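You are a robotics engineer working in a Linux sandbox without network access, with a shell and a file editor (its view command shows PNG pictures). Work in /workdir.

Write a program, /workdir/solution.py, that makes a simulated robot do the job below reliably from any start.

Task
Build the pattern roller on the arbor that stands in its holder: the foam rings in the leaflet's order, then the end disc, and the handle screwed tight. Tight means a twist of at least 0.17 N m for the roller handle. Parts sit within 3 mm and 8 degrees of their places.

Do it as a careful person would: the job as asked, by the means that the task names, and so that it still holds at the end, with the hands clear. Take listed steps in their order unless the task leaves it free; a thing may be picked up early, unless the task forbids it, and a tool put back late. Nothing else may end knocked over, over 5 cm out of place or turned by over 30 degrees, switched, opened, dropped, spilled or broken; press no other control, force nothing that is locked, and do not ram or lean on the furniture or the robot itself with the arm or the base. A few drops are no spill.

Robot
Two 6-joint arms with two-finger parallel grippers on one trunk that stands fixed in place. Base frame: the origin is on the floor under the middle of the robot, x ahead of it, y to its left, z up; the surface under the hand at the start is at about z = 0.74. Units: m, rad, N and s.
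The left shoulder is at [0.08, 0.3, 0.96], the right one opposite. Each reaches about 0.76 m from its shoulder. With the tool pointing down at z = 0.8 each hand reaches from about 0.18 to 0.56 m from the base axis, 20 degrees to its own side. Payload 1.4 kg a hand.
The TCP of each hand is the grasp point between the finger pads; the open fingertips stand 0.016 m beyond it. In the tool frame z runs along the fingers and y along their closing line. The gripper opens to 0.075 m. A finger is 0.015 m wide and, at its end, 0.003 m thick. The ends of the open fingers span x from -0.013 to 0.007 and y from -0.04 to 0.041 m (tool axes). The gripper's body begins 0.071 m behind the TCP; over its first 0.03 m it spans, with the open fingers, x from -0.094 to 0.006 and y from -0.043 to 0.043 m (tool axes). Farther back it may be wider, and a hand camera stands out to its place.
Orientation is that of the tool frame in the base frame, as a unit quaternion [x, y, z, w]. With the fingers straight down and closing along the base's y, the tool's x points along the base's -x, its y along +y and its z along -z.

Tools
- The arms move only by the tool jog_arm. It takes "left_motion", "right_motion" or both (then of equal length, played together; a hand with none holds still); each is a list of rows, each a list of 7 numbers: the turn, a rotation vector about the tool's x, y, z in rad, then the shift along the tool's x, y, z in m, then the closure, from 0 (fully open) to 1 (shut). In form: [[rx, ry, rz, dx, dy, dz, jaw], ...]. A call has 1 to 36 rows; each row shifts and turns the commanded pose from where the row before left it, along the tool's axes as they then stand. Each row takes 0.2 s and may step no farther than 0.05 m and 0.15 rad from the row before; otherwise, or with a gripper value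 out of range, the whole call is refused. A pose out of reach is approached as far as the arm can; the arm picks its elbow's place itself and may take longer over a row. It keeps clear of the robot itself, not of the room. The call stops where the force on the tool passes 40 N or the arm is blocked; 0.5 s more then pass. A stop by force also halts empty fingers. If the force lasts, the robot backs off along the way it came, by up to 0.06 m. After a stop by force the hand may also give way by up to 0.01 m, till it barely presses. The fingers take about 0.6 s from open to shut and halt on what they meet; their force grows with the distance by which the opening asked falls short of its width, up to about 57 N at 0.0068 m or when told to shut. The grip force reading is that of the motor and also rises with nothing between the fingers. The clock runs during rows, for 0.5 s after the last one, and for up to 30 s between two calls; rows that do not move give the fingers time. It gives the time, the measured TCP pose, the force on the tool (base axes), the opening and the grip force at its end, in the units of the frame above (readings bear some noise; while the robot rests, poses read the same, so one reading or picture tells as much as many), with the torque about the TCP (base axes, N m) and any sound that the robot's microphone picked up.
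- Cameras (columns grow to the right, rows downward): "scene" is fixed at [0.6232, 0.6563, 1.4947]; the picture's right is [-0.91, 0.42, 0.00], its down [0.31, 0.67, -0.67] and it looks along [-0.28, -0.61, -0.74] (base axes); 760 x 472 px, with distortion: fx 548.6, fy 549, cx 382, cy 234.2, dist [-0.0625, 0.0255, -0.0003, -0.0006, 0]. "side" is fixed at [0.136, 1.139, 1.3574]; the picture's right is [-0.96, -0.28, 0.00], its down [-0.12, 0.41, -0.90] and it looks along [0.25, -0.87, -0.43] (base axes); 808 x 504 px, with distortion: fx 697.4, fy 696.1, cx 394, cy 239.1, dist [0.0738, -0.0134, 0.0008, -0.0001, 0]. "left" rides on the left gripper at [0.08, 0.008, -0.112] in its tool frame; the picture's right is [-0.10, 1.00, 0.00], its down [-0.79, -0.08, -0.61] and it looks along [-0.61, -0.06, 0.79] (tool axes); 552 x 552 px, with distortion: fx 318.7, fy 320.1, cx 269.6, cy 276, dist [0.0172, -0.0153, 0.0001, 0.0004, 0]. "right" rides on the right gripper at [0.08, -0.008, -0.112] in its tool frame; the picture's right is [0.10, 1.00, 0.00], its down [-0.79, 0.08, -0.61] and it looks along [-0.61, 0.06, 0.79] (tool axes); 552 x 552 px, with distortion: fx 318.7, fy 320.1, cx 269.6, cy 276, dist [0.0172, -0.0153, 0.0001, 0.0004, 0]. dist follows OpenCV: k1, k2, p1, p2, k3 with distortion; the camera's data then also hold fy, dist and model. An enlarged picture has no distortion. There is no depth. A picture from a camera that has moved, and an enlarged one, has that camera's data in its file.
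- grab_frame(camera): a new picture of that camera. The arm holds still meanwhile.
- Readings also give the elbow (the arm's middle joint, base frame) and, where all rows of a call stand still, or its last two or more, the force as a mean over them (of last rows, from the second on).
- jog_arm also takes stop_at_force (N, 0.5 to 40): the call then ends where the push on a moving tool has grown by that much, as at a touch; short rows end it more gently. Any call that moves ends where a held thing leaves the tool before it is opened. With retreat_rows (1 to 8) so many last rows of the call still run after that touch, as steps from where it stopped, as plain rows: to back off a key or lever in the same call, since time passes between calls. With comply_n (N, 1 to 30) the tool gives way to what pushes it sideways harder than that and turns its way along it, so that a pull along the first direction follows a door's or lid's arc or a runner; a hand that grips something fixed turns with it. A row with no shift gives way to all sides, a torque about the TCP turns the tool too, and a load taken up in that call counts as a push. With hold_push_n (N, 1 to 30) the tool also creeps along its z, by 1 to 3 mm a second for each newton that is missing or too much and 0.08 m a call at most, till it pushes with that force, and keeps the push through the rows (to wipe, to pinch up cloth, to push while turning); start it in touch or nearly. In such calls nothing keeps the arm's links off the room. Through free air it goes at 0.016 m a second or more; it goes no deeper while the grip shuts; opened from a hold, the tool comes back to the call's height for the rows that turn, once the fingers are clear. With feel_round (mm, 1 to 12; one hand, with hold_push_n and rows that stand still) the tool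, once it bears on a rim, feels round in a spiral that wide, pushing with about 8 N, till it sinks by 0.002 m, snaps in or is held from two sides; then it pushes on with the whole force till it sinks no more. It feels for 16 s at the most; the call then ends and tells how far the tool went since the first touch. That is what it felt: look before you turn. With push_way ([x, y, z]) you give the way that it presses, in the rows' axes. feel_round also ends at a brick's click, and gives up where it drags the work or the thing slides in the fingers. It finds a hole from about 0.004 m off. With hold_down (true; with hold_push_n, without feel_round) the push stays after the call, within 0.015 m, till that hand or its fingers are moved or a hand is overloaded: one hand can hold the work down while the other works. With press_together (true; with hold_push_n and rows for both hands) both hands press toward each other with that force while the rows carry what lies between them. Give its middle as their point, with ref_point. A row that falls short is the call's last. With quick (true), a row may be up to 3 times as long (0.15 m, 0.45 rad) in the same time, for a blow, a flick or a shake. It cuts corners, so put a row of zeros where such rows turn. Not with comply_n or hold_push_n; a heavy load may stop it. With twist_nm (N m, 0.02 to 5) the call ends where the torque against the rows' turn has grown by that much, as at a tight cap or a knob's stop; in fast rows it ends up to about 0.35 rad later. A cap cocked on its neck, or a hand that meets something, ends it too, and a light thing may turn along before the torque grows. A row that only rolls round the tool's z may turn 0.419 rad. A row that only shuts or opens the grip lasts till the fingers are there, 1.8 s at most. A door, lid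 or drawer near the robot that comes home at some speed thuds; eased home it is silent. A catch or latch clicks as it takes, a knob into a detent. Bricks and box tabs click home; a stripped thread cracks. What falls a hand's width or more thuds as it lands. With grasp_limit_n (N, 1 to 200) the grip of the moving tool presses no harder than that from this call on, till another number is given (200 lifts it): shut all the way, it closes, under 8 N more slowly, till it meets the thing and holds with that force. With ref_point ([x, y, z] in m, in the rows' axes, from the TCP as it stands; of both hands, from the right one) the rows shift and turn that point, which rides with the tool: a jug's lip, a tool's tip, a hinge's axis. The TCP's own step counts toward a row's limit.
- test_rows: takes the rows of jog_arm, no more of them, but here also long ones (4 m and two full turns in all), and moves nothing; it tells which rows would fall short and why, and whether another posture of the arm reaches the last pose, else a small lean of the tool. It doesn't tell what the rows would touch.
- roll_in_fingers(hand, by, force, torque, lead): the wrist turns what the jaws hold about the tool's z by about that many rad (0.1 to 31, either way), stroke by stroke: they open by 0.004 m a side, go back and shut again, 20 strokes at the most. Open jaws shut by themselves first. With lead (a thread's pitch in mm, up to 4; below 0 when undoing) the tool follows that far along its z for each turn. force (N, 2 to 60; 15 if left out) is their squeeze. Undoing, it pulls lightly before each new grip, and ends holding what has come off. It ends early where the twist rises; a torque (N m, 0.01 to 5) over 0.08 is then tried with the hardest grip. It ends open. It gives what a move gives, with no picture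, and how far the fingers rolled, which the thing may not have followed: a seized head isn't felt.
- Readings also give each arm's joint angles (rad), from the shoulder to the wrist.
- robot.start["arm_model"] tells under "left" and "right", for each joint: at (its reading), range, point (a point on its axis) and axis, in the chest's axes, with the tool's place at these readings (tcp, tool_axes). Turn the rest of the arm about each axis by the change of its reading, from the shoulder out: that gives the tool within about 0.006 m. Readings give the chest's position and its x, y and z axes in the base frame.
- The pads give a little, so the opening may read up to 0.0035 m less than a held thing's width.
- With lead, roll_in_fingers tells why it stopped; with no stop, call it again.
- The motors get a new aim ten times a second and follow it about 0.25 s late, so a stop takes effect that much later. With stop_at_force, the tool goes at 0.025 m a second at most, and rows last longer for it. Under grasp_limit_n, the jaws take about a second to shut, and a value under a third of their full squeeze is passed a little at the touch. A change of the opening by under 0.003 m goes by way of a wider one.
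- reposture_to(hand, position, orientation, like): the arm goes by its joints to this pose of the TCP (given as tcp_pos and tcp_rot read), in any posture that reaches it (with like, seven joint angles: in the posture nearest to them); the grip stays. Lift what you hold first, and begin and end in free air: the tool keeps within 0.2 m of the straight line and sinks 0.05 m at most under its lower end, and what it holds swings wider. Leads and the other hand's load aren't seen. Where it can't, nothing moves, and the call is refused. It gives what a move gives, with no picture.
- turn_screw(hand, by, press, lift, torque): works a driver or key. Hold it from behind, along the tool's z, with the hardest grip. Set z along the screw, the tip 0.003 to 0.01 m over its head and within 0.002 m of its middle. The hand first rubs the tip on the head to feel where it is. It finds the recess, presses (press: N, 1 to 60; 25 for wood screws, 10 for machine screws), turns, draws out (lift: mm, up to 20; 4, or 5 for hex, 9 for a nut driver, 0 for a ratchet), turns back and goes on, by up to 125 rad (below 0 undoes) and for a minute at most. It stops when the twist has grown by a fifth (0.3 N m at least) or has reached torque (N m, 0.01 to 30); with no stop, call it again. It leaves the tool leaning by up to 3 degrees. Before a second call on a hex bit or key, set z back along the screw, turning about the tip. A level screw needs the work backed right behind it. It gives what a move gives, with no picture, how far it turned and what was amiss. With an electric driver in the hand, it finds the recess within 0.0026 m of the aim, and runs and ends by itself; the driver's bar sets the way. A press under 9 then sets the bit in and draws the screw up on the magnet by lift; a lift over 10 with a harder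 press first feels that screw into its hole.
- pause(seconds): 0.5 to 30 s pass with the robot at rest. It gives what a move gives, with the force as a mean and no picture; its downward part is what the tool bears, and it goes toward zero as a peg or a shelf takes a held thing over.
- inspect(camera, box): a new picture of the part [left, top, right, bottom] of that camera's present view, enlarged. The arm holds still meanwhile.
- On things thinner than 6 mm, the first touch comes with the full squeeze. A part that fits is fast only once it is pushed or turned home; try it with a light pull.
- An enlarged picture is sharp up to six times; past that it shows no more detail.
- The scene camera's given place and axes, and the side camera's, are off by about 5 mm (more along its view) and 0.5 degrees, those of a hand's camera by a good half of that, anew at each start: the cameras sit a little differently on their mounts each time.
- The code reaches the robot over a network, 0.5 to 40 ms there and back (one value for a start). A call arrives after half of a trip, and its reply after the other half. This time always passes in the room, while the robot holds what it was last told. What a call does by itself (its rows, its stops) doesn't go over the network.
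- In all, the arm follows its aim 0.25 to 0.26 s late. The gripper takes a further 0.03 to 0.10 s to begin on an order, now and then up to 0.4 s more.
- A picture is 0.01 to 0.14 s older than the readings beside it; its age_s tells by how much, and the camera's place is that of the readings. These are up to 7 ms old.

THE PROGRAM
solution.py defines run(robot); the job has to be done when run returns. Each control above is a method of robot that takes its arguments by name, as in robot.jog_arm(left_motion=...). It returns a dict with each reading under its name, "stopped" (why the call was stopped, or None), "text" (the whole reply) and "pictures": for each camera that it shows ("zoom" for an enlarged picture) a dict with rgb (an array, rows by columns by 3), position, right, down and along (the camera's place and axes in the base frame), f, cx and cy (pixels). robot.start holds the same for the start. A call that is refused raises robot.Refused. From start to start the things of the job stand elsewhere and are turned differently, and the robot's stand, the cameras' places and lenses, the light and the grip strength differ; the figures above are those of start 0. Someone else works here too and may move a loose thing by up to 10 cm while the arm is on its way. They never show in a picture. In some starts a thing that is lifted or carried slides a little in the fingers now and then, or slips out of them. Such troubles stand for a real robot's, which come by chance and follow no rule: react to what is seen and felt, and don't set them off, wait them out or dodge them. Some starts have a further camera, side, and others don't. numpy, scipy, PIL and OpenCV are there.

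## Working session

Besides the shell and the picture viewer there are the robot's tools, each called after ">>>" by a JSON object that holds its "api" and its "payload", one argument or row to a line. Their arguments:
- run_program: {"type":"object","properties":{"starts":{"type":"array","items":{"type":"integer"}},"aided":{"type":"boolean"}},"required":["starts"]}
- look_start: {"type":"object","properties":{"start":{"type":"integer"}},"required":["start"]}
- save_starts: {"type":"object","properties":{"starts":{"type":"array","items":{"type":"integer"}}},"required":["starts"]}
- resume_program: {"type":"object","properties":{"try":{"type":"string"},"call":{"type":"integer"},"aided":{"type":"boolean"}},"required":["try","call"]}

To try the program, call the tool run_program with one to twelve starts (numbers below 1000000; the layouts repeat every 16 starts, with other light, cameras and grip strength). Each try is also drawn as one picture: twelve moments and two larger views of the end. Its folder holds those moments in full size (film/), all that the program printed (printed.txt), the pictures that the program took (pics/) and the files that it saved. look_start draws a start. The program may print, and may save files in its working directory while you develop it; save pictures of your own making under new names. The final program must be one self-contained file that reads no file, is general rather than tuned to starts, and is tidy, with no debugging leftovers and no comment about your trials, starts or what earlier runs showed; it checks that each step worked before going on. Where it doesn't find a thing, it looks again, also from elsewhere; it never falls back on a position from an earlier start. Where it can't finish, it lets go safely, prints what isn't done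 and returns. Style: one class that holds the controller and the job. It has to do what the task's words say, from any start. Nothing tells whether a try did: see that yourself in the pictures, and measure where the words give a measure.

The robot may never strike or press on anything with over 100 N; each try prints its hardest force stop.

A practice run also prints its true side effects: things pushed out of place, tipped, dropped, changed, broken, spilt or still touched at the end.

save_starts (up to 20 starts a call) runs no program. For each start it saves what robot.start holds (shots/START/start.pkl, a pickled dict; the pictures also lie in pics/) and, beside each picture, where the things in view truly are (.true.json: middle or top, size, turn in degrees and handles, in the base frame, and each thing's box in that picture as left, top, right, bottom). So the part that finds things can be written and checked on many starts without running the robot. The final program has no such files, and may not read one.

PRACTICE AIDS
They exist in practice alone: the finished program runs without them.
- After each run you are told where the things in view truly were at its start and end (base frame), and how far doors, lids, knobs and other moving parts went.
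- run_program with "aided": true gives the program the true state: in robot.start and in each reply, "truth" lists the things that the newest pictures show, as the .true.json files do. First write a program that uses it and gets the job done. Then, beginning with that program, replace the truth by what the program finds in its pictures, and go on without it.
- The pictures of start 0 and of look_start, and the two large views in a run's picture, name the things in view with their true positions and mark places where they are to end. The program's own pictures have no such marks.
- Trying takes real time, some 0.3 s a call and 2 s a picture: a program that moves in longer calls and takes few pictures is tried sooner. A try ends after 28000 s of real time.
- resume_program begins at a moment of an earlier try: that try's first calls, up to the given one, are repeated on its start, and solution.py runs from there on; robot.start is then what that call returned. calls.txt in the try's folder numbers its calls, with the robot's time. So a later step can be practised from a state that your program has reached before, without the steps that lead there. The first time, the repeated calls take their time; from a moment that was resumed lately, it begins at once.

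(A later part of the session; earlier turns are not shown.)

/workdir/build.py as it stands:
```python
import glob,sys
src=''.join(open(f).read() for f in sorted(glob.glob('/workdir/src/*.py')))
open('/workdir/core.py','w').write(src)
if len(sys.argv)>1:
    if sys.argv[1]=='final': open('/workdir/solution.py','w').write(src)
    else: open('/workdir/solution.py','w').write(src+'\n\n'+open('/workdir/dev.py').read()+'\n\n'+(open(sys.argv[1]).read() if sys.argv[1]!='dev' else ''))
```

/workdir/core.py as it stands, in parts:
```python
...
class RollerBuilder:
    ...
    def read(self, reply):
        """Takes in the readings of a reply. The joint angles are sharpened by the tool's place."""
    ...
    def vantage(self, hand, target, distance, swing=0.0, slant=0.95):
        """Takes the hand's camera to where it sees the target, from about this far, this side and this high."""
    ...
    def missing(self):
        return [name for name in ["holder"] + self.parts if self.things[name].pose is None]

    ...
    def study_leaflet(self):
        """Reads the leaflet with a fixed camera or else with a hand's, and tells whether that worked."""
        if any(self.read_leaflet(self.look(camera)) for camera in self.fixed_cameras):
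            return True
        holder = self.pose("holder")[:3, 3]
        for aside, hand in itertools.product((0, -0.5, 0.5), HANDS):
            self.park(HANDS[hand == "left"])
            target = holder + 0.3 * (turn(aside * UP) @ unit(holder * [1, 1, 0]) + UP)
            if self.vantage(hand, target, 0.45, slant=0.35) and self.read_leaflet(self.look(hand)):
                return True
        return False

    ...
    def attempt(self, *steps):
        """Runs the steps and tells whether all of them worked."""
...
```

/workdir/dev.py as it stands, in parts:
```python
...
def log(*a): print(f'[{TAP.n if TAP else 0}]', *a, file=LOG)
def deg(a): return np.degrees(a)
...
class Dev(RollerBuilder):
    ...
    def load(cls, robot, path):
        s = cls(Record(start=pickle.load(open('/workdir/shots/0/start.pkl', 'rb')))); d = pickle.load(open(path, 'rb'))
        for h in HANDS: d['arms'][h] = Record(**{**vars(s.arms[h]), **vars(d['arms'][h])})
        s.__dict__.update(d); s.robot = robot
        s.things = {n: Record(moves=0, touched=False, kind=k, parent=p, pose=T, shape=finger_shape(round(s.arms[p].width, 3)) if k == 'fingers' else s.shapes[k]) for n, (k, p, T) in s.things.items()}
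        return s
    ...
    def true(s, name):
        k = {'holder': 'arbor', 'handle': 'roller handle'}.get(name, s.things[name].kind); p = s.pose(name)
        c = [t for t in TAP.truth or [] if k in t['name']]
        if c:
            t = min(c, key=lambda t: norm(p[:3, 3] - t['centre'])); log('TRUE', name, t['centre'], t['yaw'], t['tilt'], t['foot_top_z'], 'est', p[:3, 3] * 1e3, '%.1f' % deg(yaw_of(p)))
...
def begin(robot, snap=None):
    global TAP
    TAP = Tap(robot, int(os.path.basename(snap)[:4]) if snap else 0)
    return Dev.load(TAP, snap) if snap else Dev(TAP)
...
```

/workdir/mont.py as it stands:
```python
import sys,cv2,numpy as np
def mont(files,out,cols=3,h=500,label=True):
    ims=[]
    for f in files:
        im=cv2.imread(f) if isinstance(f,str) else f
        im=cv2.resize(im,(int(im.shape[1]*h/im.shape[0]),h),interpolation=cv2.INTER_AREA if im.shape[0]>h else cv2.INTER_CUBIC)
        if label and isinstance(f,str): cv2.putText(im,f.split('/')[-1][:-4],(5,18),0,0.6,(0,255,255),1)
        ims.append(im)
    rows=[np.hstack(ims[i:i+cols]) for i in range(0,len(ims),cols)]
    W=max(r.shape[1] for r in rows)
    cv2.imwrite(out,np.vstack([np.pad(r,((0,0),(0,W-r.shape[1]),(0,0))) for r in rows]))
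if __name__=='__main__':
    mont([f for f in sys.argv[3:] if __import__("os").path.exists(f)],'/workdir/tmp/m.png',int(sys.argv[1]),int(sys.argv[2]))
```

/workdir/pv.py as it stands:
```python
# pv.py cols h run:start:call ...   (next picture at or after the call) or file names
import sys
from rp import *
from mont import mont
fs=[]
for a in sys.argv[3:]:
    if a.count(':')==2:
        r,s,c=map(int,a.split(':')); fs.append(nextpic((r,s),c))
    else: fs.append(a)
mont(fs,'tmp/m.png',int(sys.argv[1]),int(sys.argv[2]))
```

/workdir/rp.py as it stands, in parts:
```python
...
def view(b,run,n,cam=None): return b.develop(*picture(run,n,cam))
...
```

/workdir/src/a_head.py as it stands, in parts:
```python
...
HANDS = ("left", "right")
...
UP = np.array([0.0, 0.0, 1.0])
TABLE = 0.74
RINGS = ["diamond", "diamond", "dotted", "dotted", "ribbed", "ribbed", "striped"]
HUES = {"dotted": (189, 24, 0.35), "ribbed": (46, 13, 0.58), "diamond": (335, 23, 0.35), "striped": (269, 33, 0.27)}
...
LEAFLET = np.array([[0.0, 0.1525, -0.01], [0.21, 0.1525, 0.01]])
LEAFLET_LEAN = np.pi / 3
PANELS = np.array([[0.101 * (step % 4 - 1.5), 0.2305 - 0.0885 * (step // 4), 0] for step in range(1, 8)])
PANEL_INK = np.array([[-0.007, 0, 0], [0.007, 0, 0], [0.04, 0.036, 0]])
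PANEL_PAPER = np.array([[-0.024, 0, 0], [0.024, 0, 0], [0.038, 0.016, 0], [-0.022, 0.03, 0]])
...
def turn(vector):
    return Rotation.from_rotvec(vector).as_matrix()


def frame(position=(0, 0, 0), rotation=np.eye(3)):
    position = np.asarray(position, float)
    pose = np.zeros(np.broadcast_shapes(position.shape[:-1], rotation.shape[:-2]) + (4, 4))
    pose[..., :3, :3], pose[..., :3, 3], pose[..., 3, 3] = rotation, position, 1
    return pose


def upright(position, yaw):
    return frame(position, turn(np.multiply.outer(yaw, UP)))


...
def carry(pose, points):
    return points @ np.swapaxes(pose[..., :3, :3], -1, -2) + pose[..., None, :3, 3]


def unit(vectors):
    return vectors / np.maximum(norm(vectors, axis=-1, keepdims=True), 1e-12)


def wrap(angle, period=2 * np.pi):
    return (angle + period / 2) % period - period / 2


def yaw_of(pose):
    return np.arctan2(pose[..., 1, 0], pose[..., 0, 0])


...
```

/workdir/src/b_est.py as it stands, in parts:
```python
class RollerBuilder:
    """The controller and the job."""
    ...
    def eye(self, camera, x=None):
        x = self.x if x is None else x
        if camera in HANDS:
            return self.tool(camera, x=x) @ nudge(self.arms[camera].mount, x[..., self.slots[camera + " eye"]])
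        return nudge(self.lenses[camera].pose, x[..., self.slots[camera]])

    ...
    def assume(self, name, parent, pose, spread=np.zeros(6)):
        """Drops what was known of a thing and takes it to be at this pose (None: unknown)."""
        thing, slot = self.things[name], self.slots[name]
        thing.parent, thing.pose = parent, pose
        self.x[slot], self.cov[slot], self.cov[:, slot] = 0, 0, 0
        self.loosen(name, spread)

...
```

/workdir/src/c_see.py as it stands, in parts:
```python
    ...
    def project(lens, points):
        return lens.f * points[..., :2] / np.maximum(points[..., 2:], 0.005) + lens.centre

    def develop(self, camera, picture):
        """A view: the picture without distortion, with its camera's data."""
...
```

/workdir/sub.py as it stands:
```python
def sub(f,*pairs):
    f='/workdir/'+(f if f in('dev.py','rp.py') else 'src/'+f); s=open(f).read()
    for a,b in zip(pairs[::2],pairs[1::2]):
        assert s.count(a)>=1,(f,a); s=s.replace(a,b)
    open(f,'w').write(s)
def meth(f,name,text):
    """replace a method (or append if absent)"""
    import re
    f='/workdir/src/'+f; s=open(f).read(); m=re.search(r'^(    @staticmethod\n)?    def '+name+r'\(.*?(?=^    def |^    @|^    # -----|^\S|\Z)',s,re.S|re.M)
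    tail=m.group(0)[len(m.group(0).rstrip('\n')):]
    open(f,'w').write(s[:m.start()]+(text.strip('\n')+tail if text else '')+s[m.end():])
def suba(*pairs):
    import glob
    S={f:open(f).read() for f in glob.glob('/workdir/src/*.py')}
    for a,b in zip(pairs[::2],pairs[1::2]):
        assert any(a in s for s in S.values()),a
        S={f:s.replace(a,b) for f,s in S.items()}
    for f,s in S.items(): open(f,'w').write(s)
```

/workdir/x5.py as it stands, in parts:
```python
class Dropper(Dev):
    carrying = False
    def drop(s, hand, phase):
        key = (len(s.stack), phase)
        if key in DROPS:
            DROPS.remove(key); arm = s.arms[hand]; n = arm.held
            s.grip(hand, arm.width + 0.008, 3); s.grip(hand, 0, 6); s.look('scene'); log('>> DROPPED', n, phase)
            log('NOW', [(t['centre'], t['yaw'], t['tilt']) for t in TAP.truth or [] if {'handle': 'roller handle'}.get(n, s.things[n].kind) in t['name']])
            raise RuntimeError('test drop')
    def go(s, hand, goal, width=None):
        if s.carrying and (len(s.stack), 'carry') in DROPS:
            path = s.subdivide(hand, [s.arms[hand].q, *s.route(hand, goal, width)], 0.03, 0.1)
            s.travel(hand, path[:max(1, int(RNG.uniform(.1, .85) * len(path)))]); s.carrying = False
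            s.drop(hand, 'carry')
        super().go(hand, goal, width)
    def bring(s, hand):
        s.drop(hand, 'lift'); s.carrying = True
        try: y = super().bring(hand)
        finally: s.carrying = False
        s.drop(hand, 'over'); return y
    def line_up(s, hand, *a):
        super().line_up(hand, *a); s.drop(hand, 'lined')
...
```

```bash
cd /workdir && python3 - <<'E'
from sub import *
meth('c_see.py','read_leaflet','''
    def leaflet_places(self, view, facing):
        """The poses near a frame at which all seven of the leaflet's ring panels show ink on paper: score, pose, colours."""
        image = np.log(cv2.GaussianBlur(view.rgb.astype(np.float32), (0, 0), 0.6) + 8)
        places = carry(facing, np.mgrid[-0.2:0.2:0.004, 0.1:0.36:0.004, -0.006:0.007:0.006].reshape(3, -1).T)
        axes, back = facing[:3, :3] @ turn([LEAFLET_LEAN, 0, 0]), inv(self.eye(view.camera))
        scores, colours = 0, np.zeros((len(places), 0, 3), np.float32)
        for panel in PANELS:
            pixels = self.project(view, carry(back, places[:, None] + (panel + np.r_[PANEL_INK, PANEL_PAPER]) @ axes.T))
            columns, rows = np.moveaxis(np.clip(pixels.round(), 0, view.size - 1).astype(int), -1, 0)
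            ink, paper = np.split(image[rows, columns], [len(PANEL_INK)], 1)
            ink = ink - paper.mean(1, keepdims=True)
            tints = ink - ink.mean(2, keepdims=True)
            score = (tints * unit(tints.mean(1, keepdims=True))).sum(2).min(1) - np.ptp(paper, axis=1).max(1) / 2
            good = (score > 0.06) & (ink.mean((1, 2)) < -0.1)
            places, scores = places[good], (scores + score)[good]
            colours = np.concatenate([colours[good], np.exp(ink[good].mean(1, keepdims=True))], 1)
        return zip(scores, frame(places, axes), colours)

    def read_leaflet(self, view):
        """Finds the leaflet behind the holder and reads the order of the rings from the colours of its panels."""
        holder = self.pose("holder")[:3, 3]
        facings = upright(holder, np.arctan2(holder[1], holder[0]) + np.radians(np.arange(-135, -45, 1.5)))
        found = [item for facing in facings for item in self.leaflet_places(view, facing) if item[0] > 1.5]
        if not found:
            return False
        _, pose, colours = max(found, key=lambda item: item[0])
        kinds = [min(HUES, key=lambda kind: abs(wrap(hue - HUES[kind][0], 360)))
                 for hue in cv2.cvtColor(colours[None], cv2.COLOR_RGB2HSV)[0, :, 0]]
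        if sorted(kinds) != RINGS:
            return False
        self.order = kinds + ["disc", "handle"]
        self.assume("leaflet", None, pose)
        return True
''')
E
python3 build.py dev; ls shots | wc -l; cat > t_leaf.py <<'E'
from t_leaf0 import *
import time,resource
for k in map(int,sys.argv[1:]):
    st=pickle.load(open(f'shots/{k}/start.pkl','rb')); b=RollerBuilder(Record(start=st)); b.read(st)
    t=[t for f in glob.glob(f'shots/{k%16}/pics/*.true.json')+glob.glob(f'shots/{k}/pics/*.true.json') for t in json.load(open(f))['things'] if t['name']=='roller arbor'][0]
    b.assume('holder',None,upright([*t['centre'][:2],TABLE],0)); out=[k,k%16]
    for c in b.fixed_cameras:
        b.order=[]; t0=time.time(); b.read_leaflet(b.develop(c,st['pictures'][c])); e=''
        if b.order: e=np.round(b.pose('leaflet')[:2,3],2).tolist(),round(np.degrees(yaw_of(b.pose('leaflet'))))
        out+=[c,''.join(o[:2] for o in b.order[:7]) or '-',e]
    print(*out,'%.1fs'%(time.time()-t0))
print(resource.getrusage(0).ru_maxrss//1024)
E
python3 t_leaf.py $(ls shots | sort -n)
```

```text
20
0 0 scene doridistdirido ([0.68, 0.04], -94) side doridistdirido ([0.68, 0.03], -94) 2.9s
1 1 scene doridistdirido ([0.64, 0.2], -87) side doridistdirido ([0.65, 0.2], -87) 2.3s
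2 2 scene doridistdirido ([0.7, -0.08], -81) side doridistdirido ([0.68, -0.11], -82) 2.6s
3 3 scene doridistdirido ([0.74, 0.14], -86) side doridistdirido ([0.79, 0.12], -89) 2.8s
4 4 scene doridistdirido ([0.66, 0.14], -76) side doridistdirido ([0.66, 0.15], -76) 2.8s
5 5 scene doridistdirido ([0.69, 0.09], -87) side doridistdirido ([0.71, 0.12], -85) 2.3s
6 6 scene -  side -  2.2s
7 7 scene doridistdirido ([0.69, 0.01], -87) side doridistdirido ([0.71, -0.0], -87) 2.1s
8 8 scene doridistdirido ([0.69, 0.09], -90) side doridistdirido ([0.69, 0.09], -90) 2.4s
9 9 scene doridistdirido ([0.68, 0.13], -90) side doridistdirido ([0.7, 0.15], -89) 2.4s
10 10 scene doridistdirido ([0.7, 0.03], -90) side doridistdirido ([0.7, 0.01], -91) 2.5s
11 11 scene doridistdirido ([0.7, 0.21], -90) side doridistdirido ([0.72, 0.2], -90) 1.8s
12 12 scene doridistdirido ([0.75, 0.03], -93) side doridistdirido ([0.75, 0.05], -91) 2.1s
13 13 scene doridistdirido ([0.77, -0.02], -94) side doridistdirido ([0.78, -0.04], -94) 2.1s
14 14 scene doridistdirido ([0.6, -0.55], -133) side doridistdirido ([0.6, -0.55], -133) 2.5s
15 15 scene doridistdirido ([0.7, 0.24], -94) side doridistdirido ([0.69, 0.24], -94) 2.6s
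16 0 scene doridistdirido ([0.67, 0.04], -94) side doridistdirido ([0.68, 0.04], -94) 2.1s
17 1 scene doridistdirido ([0.62, 0.19], -87) side -  2.1s
18 2 scene doridistdirido ([0.69, -0.09], -82) side doridistdirido ([0.68, -0.08], -81) 1.7s
19 3 scene doridistdirido ([0.74, 0.15], -87) side doridistdirido ([0.73, 0.15], -86) 1.7s
116
```

```bash
cd /workdir && cat > x6.py <<'E'
class NoFixed(Dev):
    def read_leaflet(s, view):
        ok = super().read_leaflet(view)
        log('>> LEAFLET', view.camera, ok, ''.join(o[:2] for o in s.order[:7]), (s.pose('leaflet')[:3, 3] * 1e3, deg(yaw_of(s.pose('leaflet')))) if ok else '')
        if view.camera in HANDS: return ok
        s.order = []; s.assume('leaflet', None, None); return False
def run(robot):
    b = begin(robot); b.__class__ = NoFixed
    b.read(robot.start); b.attempt(b.survey); log('END', b.missing())
E
python3 build.py x6.py; rm -rf runs/017_* runs/016_*
```

```text
(no output)
```

>>> {"api": "run_program", "payload": {
  "starts": [1,2,3,4,6,9,13,14],
  "aided": true
}}

```text
start 1: the program ran to its end; ended at 123 s after 32 calls; force stops 0; side effects: none; picture: runs/020_start1/film.png
truly, at the start (base frame, m): dotted ring middle [0.374, 0.075, 0.748], turned 83.0 degrees; ribbed ring middle [0.393, -0.055, 0.748], turned -120.0 degrees; diamond pattern ring middle [0.564, 0.139, 0.748], turned -59.0 degrees; striped ring middle [0.29, 0.297, 0.748], turned -145.0 degrees; diamond pattern ring middle [0.379, 0.271, 0.748], turned -161.0 degrees; ribbed ring middle [0.482, 0.288, 0.748], turned -5.0 degrees; dotted ring middle [0.358, 0.184, 0.748], turned 13.0 degrees; end disc middle [0.479, 0.406, 0.745], turned -172.0 degrees; roller handle middle [0.532, 0.223,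 0.77], turned -50.0 degrees; ball castor middle [0.4, -0.316, 0.759], turned 90.0 degrees; ball castor middle [0.4, -0.26, 0.759], turned 90.0 degrees; ball castor middle [0.46, -0.288, 0.759], turned 90.0 degrees; ball castor middle [0.46, -0.232, 0.759], turned 90.0 degrees; ball castor middle [0.4, -0.204, 0.759], turned 90.0 degrees; baren sole middle [0.45, -0.45, 0.784], turned -90.0 degrees; roller arbor middle [0.46, 0.15, 0.847], turned -90.0 degrees
truly, at the end (base frame, m): dotted ring middle [0.374, 0.075, 0.748], turned 83.0 degrees; ribbed ring middle [0.393, -0.055, 0.748], turned -120.0 degrees; diamond pattern ring middle [0.564, 0.139, 0.748], turned -59.0 degrees; striped ring middle [0.29, 0.297, 0.748], turned -145.0 degrees; diamond pattern ring middle [0.379, 0.271, 0.748], turned -161.0 degrees; ribbed ring middle [0.482, 0.288, 0.748], turned -5.0 degrees; dotted ring middle [0.358, 0.184, 0.748], turned 13.0 degrees; end disc middle [0.479, 0.406, 0.745], turned -172.0 degrees; roller handle middle [0.532, 0.223, 0.77], turned -50.0 degrees; baren sole middle [0.45, -0.45, 0.784], turned -90.0 degrees; ball castor middle [0.4, -0.316, 0.759], turned 90.0 degrees; ball castor middle [0.4, -0.26, 0.759], turned 90.0 degrees; ball castor middle [0.46, -0.288, 0.759], turned 90.0 degrees; ball castor middle [0.4, -0.204, 0.759], turned 90.0 degrees; ball castor middle [0.46, -0.232, 0.759], turned 90.0 degrees; roller arbor middle [0.46, 0.15, 0.847], turned -90.0 degrees

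start 2: the program ran to its end; ended at 134 s after 28 calls; force stops 0; side effects: none; picture: runs/020_start2/film.png
truly, at the start (base frame, m): dotted ring middle [0.6, -0.126, 0.748], turned -56.0 degrees; ribbed ring middle [0.496, -0.26, 0.748], turned 24.0 degrees; diamond pattern ring middle [0.373, 0.114, 0.748], turned -179.0 degrees; striped ring middle [0.46, -0.095, 0.748], turned -25.0 degrees; diamond pattern ring middle [0.589, -0.039, 0.748], turned -144.0 degrees; ribbed ring middle [0.393, 0.012, 0.748], turned -173.0 degrees; dotted ring middle [0.266, -0.091, 0.748], turned -81.0 degrees; end disc middle [0.342, -0.08, 0.745], turned -16.0 degrees; roller handle middle [0.495, -0.189, 0.77], turned -33.0 degrees; roller arbor middle [0.46, 0.0, 0.847], turned -90.0 degrees; ball castor middle [0.4, -0.354, 0.759], turned 90.0 degrees; ball castor middle [0.4, -0.41, 0.759], turned 90.0 degrees; ball castor middle [0.46, -0.382, 0.759], turned 90.0 degrees; ball castor middle [0.4, -0.466, 0.759], turned 90.0 degrees; ball castor middle [0.46, -0.438, 0.759], turned 90.0 degrees; bed rest middle [0.455, 0.34, 0.763], turned 0.0 degrees
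truly, at the end (base frame, m): dotted ring middle [0.6, -0.126, 0.748], turned -56.0 degrees; ribbed ring middle [0.496, -0.26, 0.748], turned 24.0 degrees; diamond pattern ring middle [0.373, 0.114, 0.748], turned -179.0 degrees; striped ring middle [0.46, -0.095, 0.748], turned -25.0 degrees; diamond pattern ring middle [0.589, -0.039, 0.748], turned -144.0 degrees; ribbed ring middle [0.393, 0.012, 0.748], turned -173.0 degrees; dotted ring middle [0.266, -0.091, 0.748], turned -81.0 degrees; end disc middle [0.342, -0.08, 0.745], turned -16.0 degrees; roller handle middle [0.495, -0.189, 0.77], turned -33.0 degrees; white spacer block middle [0.455, 0.457, 0.762], turned -90.0 degrees; black saddle block middle [0.455, 0.515, 0.752], turned -90.0 degrees; red clamp block middle [0.455, 0.399, 0.751], turned -90.0 degrees; bed rest middle [0.455, 0.34, 0.763], turned 0.0 degrees; hand wheel middle [0.553, 0.373, 0.774], turned -180.0 degrees; thumb nut middle [0.55, 0.453, 0.747], turned 90.0 degrees; thumb nut middle [0.55, 0.515, 0.747], turned 90.0 degrees

start 3: the program ran to its end; ended at 116 s after 23 calls; force stops 0; side effects: none; picture: runs/020_start3/film.png
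truly, at the start (base frame, m): dotted ring middle [0.363, 0.109, 0.748], turned 106.0 degrees; ribbed ring middle [0.639, -0.015, 0.748], turned -41.0 degrees; diamond pattern ring middle [0.31, 0.396, 0.748], turned -7.0 degrees; striped ring middle [0.692, 0.084, 0.748], turned -58.0 degrees; diamond pattern ring middle [0.434, 0.08, 0.748], turned -6.0 degrees; ribbed ring middle [0.568, 0.223, 0.748], turned 162.0 degrees; dotted ring middle [0.485, 0.409, 0.748], turned 156.0 degrees; end disc middle [0.684, 0.268, 0.745], turned 103.0 degrees; roller handle middle [0.527, 0.016, 0.77], turned 137.0 degrees; ball castor middle [0.45, -0.316, 0.759], turned 90.0 degrees; ball castor middle [0.45, -0.26, 0.759], turned 90.0 degrees; ball castor middle [0.45, -0.204, 0.759], turned 90.0 degrees; ball castor middle [0.51, -0.288, 0.759], turned 90.0 degrees; ball castor middle [0.51, -0.232, 0.759], turned 90.0 degrees; baren sole middle [0.5, -0.45, 0.784], turned -90.0 degrees; roller arbor middle [0.51, 0.15, 0.847], turned -90.0 degrees
truly, at the end (base frame, m): dotted ring middle [0.363, 0.109, 0.748], turned 106.0 degrees; ribbed ring middle [0.639, -0.015, 0.748], turned -41.0 degrees; diamond pattern ring middle [0.31, 0.396, 0.748], turned -7.0 degrees; striped ring middle [0.692, 0.084, 0.748], turned -58.0 degrees; diamond pattern ring middle [0.434, 0.08, 0.748], turned -6.0 degrees; ribbed ring middle [0.568, 0.223, 0.748], turned 162.0 degrees; dotted ring middle [0.485, 0.409, 0.748], turned 156.0 degrees; end disc middle [0.684, 0.268, 0.745], turned 103.0 degrees; roller handle middle [0.527, 0.016, 0.77], turned 137.0 degrees; roller arbor middle [0.51, 0.15, 0.847], turned -90.0 degrees

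start 4: the program ran to its end; ended at 124 s after 30 calls; force stops 0; side effects: none; picture: runs/020_start4/film.png
truly, at the start (base frame, m): dotted ring middle [0.549, 0.361, 0.748], turned -112.0 degrees; ribbed ring middle [0.276, -0.171, 0.748], turned 163.0 degrees; diamond pattern ring middle [0.196, 0.212, 0.748], turned -44.0 degrees; striped ring middle [0.381, 0.048, 0.748], turned -137.0 degrees; diamond pattern ring middle [0.58, -0.177, 0.748], turned 94.0 degrees; ribbed ring middle [0.315, 0.324, 0.748], turned -39.0 degrees; dotted ring middle [0.292, 0.169, 0.748], turned -155.0 degrees; end disc middle [0.529, 0.236, 0.745], turned -48.0 degrees; roller handle middle [0.449, 0.045, 0.77], turned 20.0 degrees; ball castor middle [0.4, -0.31, 0.759], turned 90.0 degrees; ball castor middle [0.4, -0.254, 0.759], turned 90.0 degrees; ball castor middle [0.4, -0.366, 0.759], turned 90.0 degrees; ball castor middle [0.46, -0.282, 0.759], turned 90.0 degrees; ball castor middle [0.46, -0.338, 0.759], turned 90.0 degrees; baren sole middle [0.45, -0.5, 0.784], turned -90.0 degrees; roller arbor middle [0.46, 0.1, 0.847], turned -90.0 degrees
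truly, at the end (base frame, m): dotted ring middle [0.549, 0.361, 0.748], turned -112.0 degrees; ribbed ring middle [0.276, -0.171, 0.748], turned 163.0 degrees; diamond pattern ring middle [0.196, 0.212, 0.748], turned -44.0 degrees; striped ring middle [0.381, 0.048, 0.748], turned -137.0 degrees; diamond pattern ring middle [0.58, -0.177, 0.748], turned 94.0 degrees; ribbed ring middle [0.315, 0.324, 0.748], turned -39.0 degrees; dotted ring middle [0.292, 0.169, 0.748], turned -155.0 degrees; end disc middle [0.529, 0.236, 0.745], turned -48.0 degrees; roller handle middle [0.449, 0.045, 0.77], turned 20.0 degrees; bed rest middle [0.455, 0.44, 0.763], turned 0.0 degrees; red clamp block middle [0.455, 0.499, 0.751], turned -90.0 degrees; white spacer block middle [0.455, 0.557, 0.762], turned -90.0 degrees; black saddle block middle [0.455, 0.615, 0.752], turned -90.0 degrees; hand wheel middle [0.553, 0.473, 0.774], turned -180.0 degrees; roller arbor middle [0.46, 0.1, 0.847], turned -90.0 degrees; thumb nut middle [0.55, 0.553, 0.747], turned 90.0 degrees

start 6: the program ran to its end; ended at 89 s after 22 calls; force stops 0; side effects: none; picture: runs/020_start6/film.png
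truly, at the start (base frame, m): dotted ring middle [0.257, -0.229, 0.748], turned -62.0 degrees; ribbed ring middle [0.584, -0.266, 0.748], turned 152.0 degrees; diamond pattern ring middle [0.564, 0.02, 0.748], turned 30.0 degrees; striped ring middle [0.602, -0.062, 0.748], turned -137.0 degrees; diamond pattern ring middle [0.263, -0.316, 0.748], turned 137.0 degrees; ribbed ring middle [0.245, 0.07, 0.748], turned 153.0 degrees; dotted ring middle [0.425, -0.175, 0.748], turned 150.0 degrees; end disc middle [0.363, -0.283, 0.745], turned 115.0 degrees; roller handle middle [0.355, -0.039, 0.77], turned -103.0 degrees; bed rest middle [0.455, 0.29, 0.763], turned 0.0 degrees; red clamp block middle [0.455, 0.349, 0.751], turned -90.0 degrees; ball castor middle [0.4, -0.404, 0.759], turned 90.0 degrees; white spacer block middle [0.455, 0.407, 0.762], turned -90.0 degrees; roller arbor middle [0.46, -0.05, 0.847], turned -90.0 degrees; ball castor middle [0.4, -0.46, 0.759], turned 90.0 degrees; hand wheel middle [0.553, 0.323, 0.774], turned -180.0 degrees
truly, at the end (base frame, m): dotted ring middle [0.257, -0.229, 0.748], turned -62.0 degrees; ribbed ring middle [0.584, -0.266, 0.748], turned 152.0 degrees; diamond pattern ring middle [0.564, 0.02, 0.748], turned 30.0 degrees; striped ring middle [0.602, -0.062, 0.748], turned -137.0 degrees; diamond pattern ring middle [0.263, -0.316, 0.748], turned 137.0 degrees; ribbed ring middle [0.245, 0.07, 0.748], turned 153.0 degrees; dotted ring middle [0.425, -0.175, 0.748], turned 150.0 degrees; end disc middle [0.363, -0.283, 0.745], turned 115.0 degrees; roller handle middle [0.355, -0.039, 0.77], turned -103.0 degrees; black saddle block middle [0.455, 0.465, 0.752], turned -90.0 degrees; white spacer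 block middle [0.455, 0.407, 0.762], turned -90.0 degrees; roller arbor middle [0.46, -0.05, 0.847], turned -90.0 degrees; red clamp block middle [0.455, 0.349, 0.751], turned -90.0 degrees; bed rest middle [0.455, 0.29, 0.763], turned 0.0 degrees; black saddle block middle [0.455, 0.735, 0.752], turned -90.0 degrees

start 9: the program ran to its end; ended at 126 s after 36 calls; force stops 0; side effects: none; picture: runs/020_start9/film.png
truly, at the start (base frame, m): dotted ring middle [0.539, 0.149, 0.748], turned 5.0 degrees; ribbed ring middle [0.599, 0.068, 0.748], turned 12.0 degrees; diamond pattern ring middle [0.59, 0.245, 0.748], turned -106.0 degrees; striped ring middle [0.584, -0.024, 0.748], turned 41.0 degrees; diamond pattern ring middle [0.485, -0.193, 0.748], turned -83.0 degrees; ribbed ring middle [0.368, 0.267, 0.748], turned 106.0 degrees; dotted ring middle [0.444, -0.027, 0.748], turned -13.0 degrees; end disc middle [0.706, -0.145, 0.745], turned -54.0 degrees; roller handle middle [0.401, -0.145, 0.77], turned 119.0 degrees; ball castor middle [0.45, -0.304, 0.759], turned 90.0 degrees; white spacer block middle [0.505, 0.507, 0.762], turned -90.0 degrees; roller arbor middle [0.51, 0.05, 0.847], turned -90.0 degrees; bed rest middle [0.505, 0.39, 0.763], turned 0.0 degrees; red clamp block middle [0.505, 0.449, 0.751], turned -90.0 degrees; ball castor middle [0.45, -0.36, 0.759], turned 90.0 degrees; black saddle block middle [0.505, 0.565, 0.752], turned -90.0 degrees
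truly, at the end (base frame, m): dotted ring middle [0.539, 0.149, 0.748], turned 5.0 degrees; ribbed ring middle [0.599, 0.068, 0.748], turned 12.0 degrees; diamond pattern ring middle [0.59, 0.245, 0.748], turned -106.0 degrees; striped ring middle [0.584, -0.024, 0.748], turned 41.0 degrees; diamond pattern ring middle [0.485, -0.193, 0.748], turned -83.0 degrees; ribbed ring middle [0.368, 0.267, 0.748], turned 106.0 degrees; dotted ring middle [0.444, -0.027, 0.748], turned -13.0 degrees; end disc middle [0.706, -0.145, 0.745], turned -54.0 degrees; roller handle middle [0.401, -0.145, 0.77], turned 119.0 degrees; ball castor middle [0.45, -0.416, 0.759], turned 90.0 degrees; ball castor middle [0.45, -0.36, 0.759], turned 90.0 degrees; white spacer block middle [0.505, 0.507, 0.762], turned -90.0 degrees; red clamp block middle [0.505, 0.449, 0.751], turned -90.0 degrees; bed rest middle [0.505, 0.39, 0.763], turned 0.0 degrees; baren sole middle [0.5, -0.55, 0.784], turned -90.0 degrees; ball castor middle [0.45, -0.304, 0.759], turned 90.0 degrees

start 13: the program ran to its end; ended at 140 s after 33 calls; force stops 0; side effects: none; picture: runs/020_start13/film.png
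truly, at the start (base frame, m): dotted ring middle [0.376, -0.05, 0.748], turned 67.0 degrees; ribbed ring middle [0.547, -0.147, 0.748], turned 12.0 degrees; diamond pattern ring middle [0.689, -0.072, 0.748], turned -32.0 degrees; striped ring middle [0.656, 0.035, 0.748], turned 142.0 degrees; diamond pattern ring middle [0.423, -0.277, 0.748], turned -116.0 degrees; ribbed ring middle [0.552, 0.242, 0.748], turned -23.0 degrees; dotted ring middle [0.384, 0.17, 0.748], turned 80.0 degrees; end disc middle [0.704, 0.143, 0.745], turned 145.0 degrees; roller handle middle [0.534, 0.138, 0.77], turned -113.0 degrees; roller arbor middle [0.56, 0.0, 0.847], turned -90.0 degrees; ball castor middle [0.5, -0.354, 0.759], turned 90.0 degrees; white spacer block middle [0.555, 0.457, 0.762], turned -90.0 degrees; black saddle block middle [0.555, 0.515, 0.752], turned -90.0 degrees; red clamp block middle [0.555, 0.399, 0.751], turned -90.0 degrees; bed rest middle [0.555, 0.34, 0.763], turned 0.0 degrees; ball castor middle [0.5, -0.41, 0.759], turned 90.0 degrees
truly, at the end (base frame, m): dotted ring middle [0.376, -0.05, 0.748], turned 67.0 degrees; ribbed ring middle [0.547, -0.147, 0.748], turned 12.0 degrees; diamond pattern ring middle [0.689, -0.072, 0.748], turned -32.0 degrees; striped ring middle [0.656, 0.035, 0.748], turned 142.0 degrees; diamond pattern ring middle [0.423, -0.277, 0.748], turned -116.0 degrees; ribbed ring middle [0.552, 0.242, 0.748], turned -23.0 degrees; dotted ring middle [0.384, 0.17, 0.748], turned 80.0 degrees; end disc middle [0.704, 0.143, 0.745], turned 145.0 degrees; roller handle middle [0.534, 0.138, 0.77], turned -113.0 degrees; white spacer block middle [0.555, 0.457, 0.762], turned -90.0 degrees; black saddle block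 middle [0.555, 0.515, 0.752], turned -90.0 degrees; red clamp block middle [0.555, 0.399, 0.751], turned -90.0 degrees; ball castor middle [0.5, -0.466, 0.759], turned 90.0 degrees; bed rest middle [0.555, 0.34, 0.763], turned 0.0 degrees; ball castor middle [0.5, -0.41, 0.759], turned 90.0 degrees; baren sole middle [0.55, -0.6, 0.784], turned -90.0 degrees

start 14: the program ran to its end; ended at 73 s after 23 calls; force stops 0; side effects: none; picture: runs/020_start14/film.png
truly, at the start (base frame, m): dotted ring middle [0.414, -0.512, 0.748], turned 110.0 degrees; ribbed ring middle [0.387, -0.597, 0.748], turned -59.0 degrees; diamond pattern ring middle [0.446, -0.084, 0.748], turned 48.0 degrees; striped ring middle [0.43, -0.233, 0.748], turned 94.0 degrees; diamond pattern ring middle [0.549, -0.484, 0.748], turned -10.0 degrees; ribbed ring middle [0.582, -0.053, 0.748], turned -46.0 degrees; dotted ring middle [0.67, -0.198, 0.748], turned -5.0 degrees; end disc middle [0.651, -0.353, 0.745], turned -87.0 degrees; roller handle middle [0.576, -0.293, 0.77], turned -176.0 degrees; roller arbor middle [0.502, -0.361, 0.847], turned -135.0 degrees; ball castor middle [0.209, -0.569, 0.759], turned 45.0 degrees; ball castor middle [0.17, -0.608, 0.759], turned 45.0 degrees; ball castor middle [0.232, -0.631, 0.759], turned 45.0 degrees; ball castor middle [0.13, -0.648, 0.759], turned 45.0 degrees; ball castor middle [0.192, -0.67, 0.759], turned 45.0 degrees
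truly, at the end (base frame, m): dotted ring middle [0.414, -0.512, 0.748], turned 110.0 degrees; ribbed ring middle [0.387, -0.597, 0.748], turned -59.0 degrees; diamond pattern ring middle [0.446, -0.084, 0.748], turned 48.0 degrees; striped ring middle [0.43, -0.233, 0.748], turned 94.0 degrees; diamond pattern ring middle [0.549, -0.484, 0.748], turned -10.0 degrees; ribbed ring middle [0.582, -0.053, 0.748], turned -46.0 degrees; dotted ring middle [0.67, -0.198, 0.748], turned -5.0 degrees; end disc middle [0.651, -0.353, 0.745], turned -87.0 degrees; roller handle middle [0.576, -0.293, 0.77], turned -176.0 degrees; ball castor middle [0.209, -0.569, 0.759], turned 45.0 degrees; ball castor middle [0.232, -0.631, 0.759], turned 45.0 degrees; ball castor middle [0.17, -0.608, 0.759], turned 45.0 degrees; roller arbor middle [0.502, -0.361, 0.847], turned -135.0 degrees; ball castor middle [0.192, -0.67, 0.759], turned 45.0 degrees; ball castor middle [0.13, -0.648, 0.759], turned 45.0 degrees; bed rest middle [0.739, -0.117, 0.763], turned -45.0 degrees
```

```bash
cd /workdir && for s in 1 2 3 4 6 9 13 14; do echo == $s; grep -E 'LEAFLET|END|!!' runs/020_start$s/log.txt | sed -E 's/np.float64//; s/array//' | cut -c1-110; done
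```

```text
== 1
[17] >> LEAFLET scene True doridistdirido (([641.1, 205.6, 739.9]), (-86.87329634615861))
[18] >> LEAFLET side False  
[20] >> LEAFLET left False  
[23] >> LEAFLET right False  
[26] >> LEAFLET left False  
[29] >> LEAFLET right False  
[32] >> LEAFLET left True doridistdirido (([649.3, 202.0, 733.9]), (-86.87329634615861))
[32] END []
== 2
[16] >> LEAFLET scene True doridistdirido (([697.6, -79.9, 745.7]), (-81.40542794507179))
[17] >> LEAFLET side True doridistdirido (([696.4, -72.0, 733.7]), (-81.40542794507179))
[19] >> LEAFLET left False  
[22] >> LEAFLET right False  
[25] >> LEAFLET left False  
[28] >> LEAFLET right True doridistdirido (([ 686.1, -107.5,  739.7]), (-82.90542794507179))
[28] END []
== 3
[19] >> LEAFLET scene True doridistdirido (([745.9, 147.2, 740.0]), (-85.53221758103543))
[20] >> LEAFLET side True doridistdirido (([757.6, 145.4, 746.0]), (-87.03221758103543))
[23] >> LEAFLET left True doridistdirido (([749.4, 149.0, 740.0]), (-87.03221758103543))
[23] END []
== 4
[16] >> LEAFLET scene True doridistdirido (([659.3, 149.8, 740.0]), (-76.49386775501065))
[17] >> LEAFLET side True doridistdirido (([669.9, 140.0, 740.0]), (-76.49386775501065))
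[19] >> LEAFLET left False  
[23] >> LEAFLET right False  
[26] >> LEAFLET left False  
[30] >> LEAFLET right True doridistdirido (([673.6, 142.6, 740.0]), (-74.99386775501064))
[30] END []
== 6
[16] >> LEAFLET scene True doridistdirido (([701.9, -60.6, 733.8]), (-85.42888974601259))
[17] >> LEAFLET side False  
[19] >> LEAFLET left False  
[22] >> LEAFLET right True doridistdirido (([697.3, -52.9, 739.8]), (-85.42888974601259))
[22] END []
== 9
[16] >> LEAFLET scene True doridistdirido (([680.1, 134.5, 739.9]), (-90.53861358986957))
[17] >> LEAFLET side False  
[19] >> LEAFLET left False  
[22] >> LEAFLET right False  
[25] >> LEAFLET left False  
[28] >> LEAFLET right True doridistdirido (([689.8, 139.3, 733.9]), (-89.03861358986956))
[36] END []
== 13
[16] >> LEAFLET scene True doridistdirido (([782.0, -15.7, 733.9]), (-93.01147561203445))
[17] >> LEAFLET side True doridistdirido (([780.9, -29.4, 739.9]), (-94.51147561203443))
[19] >> LEAFLET left False  
[22] >> LEAFLET right False  
[25] >> LEAFLET left False  
[28] >> LEAFLET right True doridistdirido (([777.6, -21.1, 739.9]), (-94.51147561203443))
[33] END []
== 14
[18] >> LEAFLET scene True doridistdirido (([ 598.9, -550.9,  733.9]), (-132.9482536422218))
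[19] >> LEAFLET side True doridistdirido (([ 595.9, -548.2,  739.9]), (-132.9482536422218))
[23] >> LEAFLET left True doridistdirido (([ 591.4, -541.5,  739.9]), (-129.94825364222183))
[23] END []
```

```bash
cd /workdir && python3 pv.py 4 330 20:1:20 20:1:23 20:2:19 20:2:22 20:9:19 20:9:22 20:13:19 20:13:22
```

```text
(no output)
```

View /workdir/tmp/m.png

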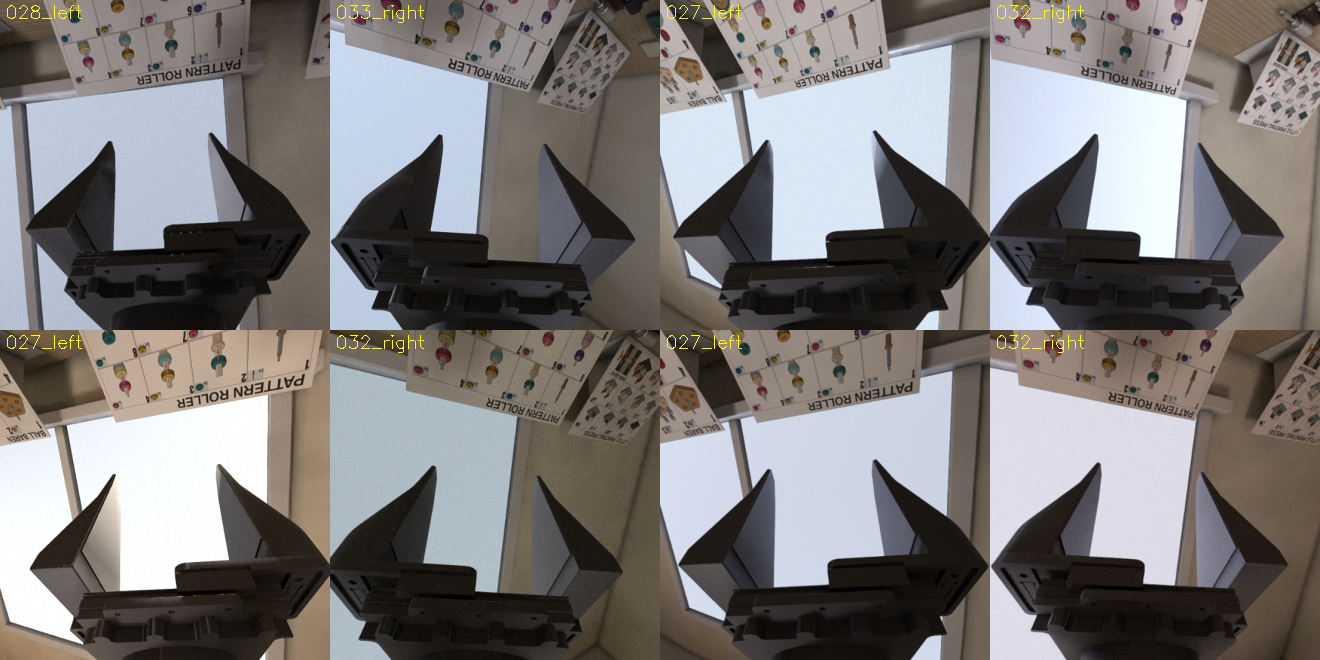

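```bash
cd /workdir && python3 - <<'E'
from sub import *
suba("target = holder + 0.3 * (turn(aside * UP) @ unit(holder * [1, 1, 0]) + UP)","target = holder + 0.3 * turn(aside * UP) @ unit(holder * [1, 1, 0]) + 0.18 * UP",
"self.vantage(hand, target, 0.45, slant=0.35)","self.vantage(hand, target, 0.45, slant=0.5)")
E
cat > x6.py <<'E'
class NoFixed(Dev):
    def read_leaflet(s, view):
        ok = super().read_leaflet(view)
        log('>> LEAFLET', view.camera, ok, ''.join(o[:2] for o in s.order[:7]), (s.pose('leaflet')[:3, 3] * 1e3, deg(yaw_of(s.pose('leaflet')))) if ok else '')
        if view.camera in HANDS: return ok
        s.order = []; s.assume('leaflet', None, None); return False
E
sed 's/class Dropper(Dev)/class Dropper(NoFixed)/' x5.py >> x6.py; python3 build.py x6.py; rm -rf runs/020_*
```

```text
(no output)
```

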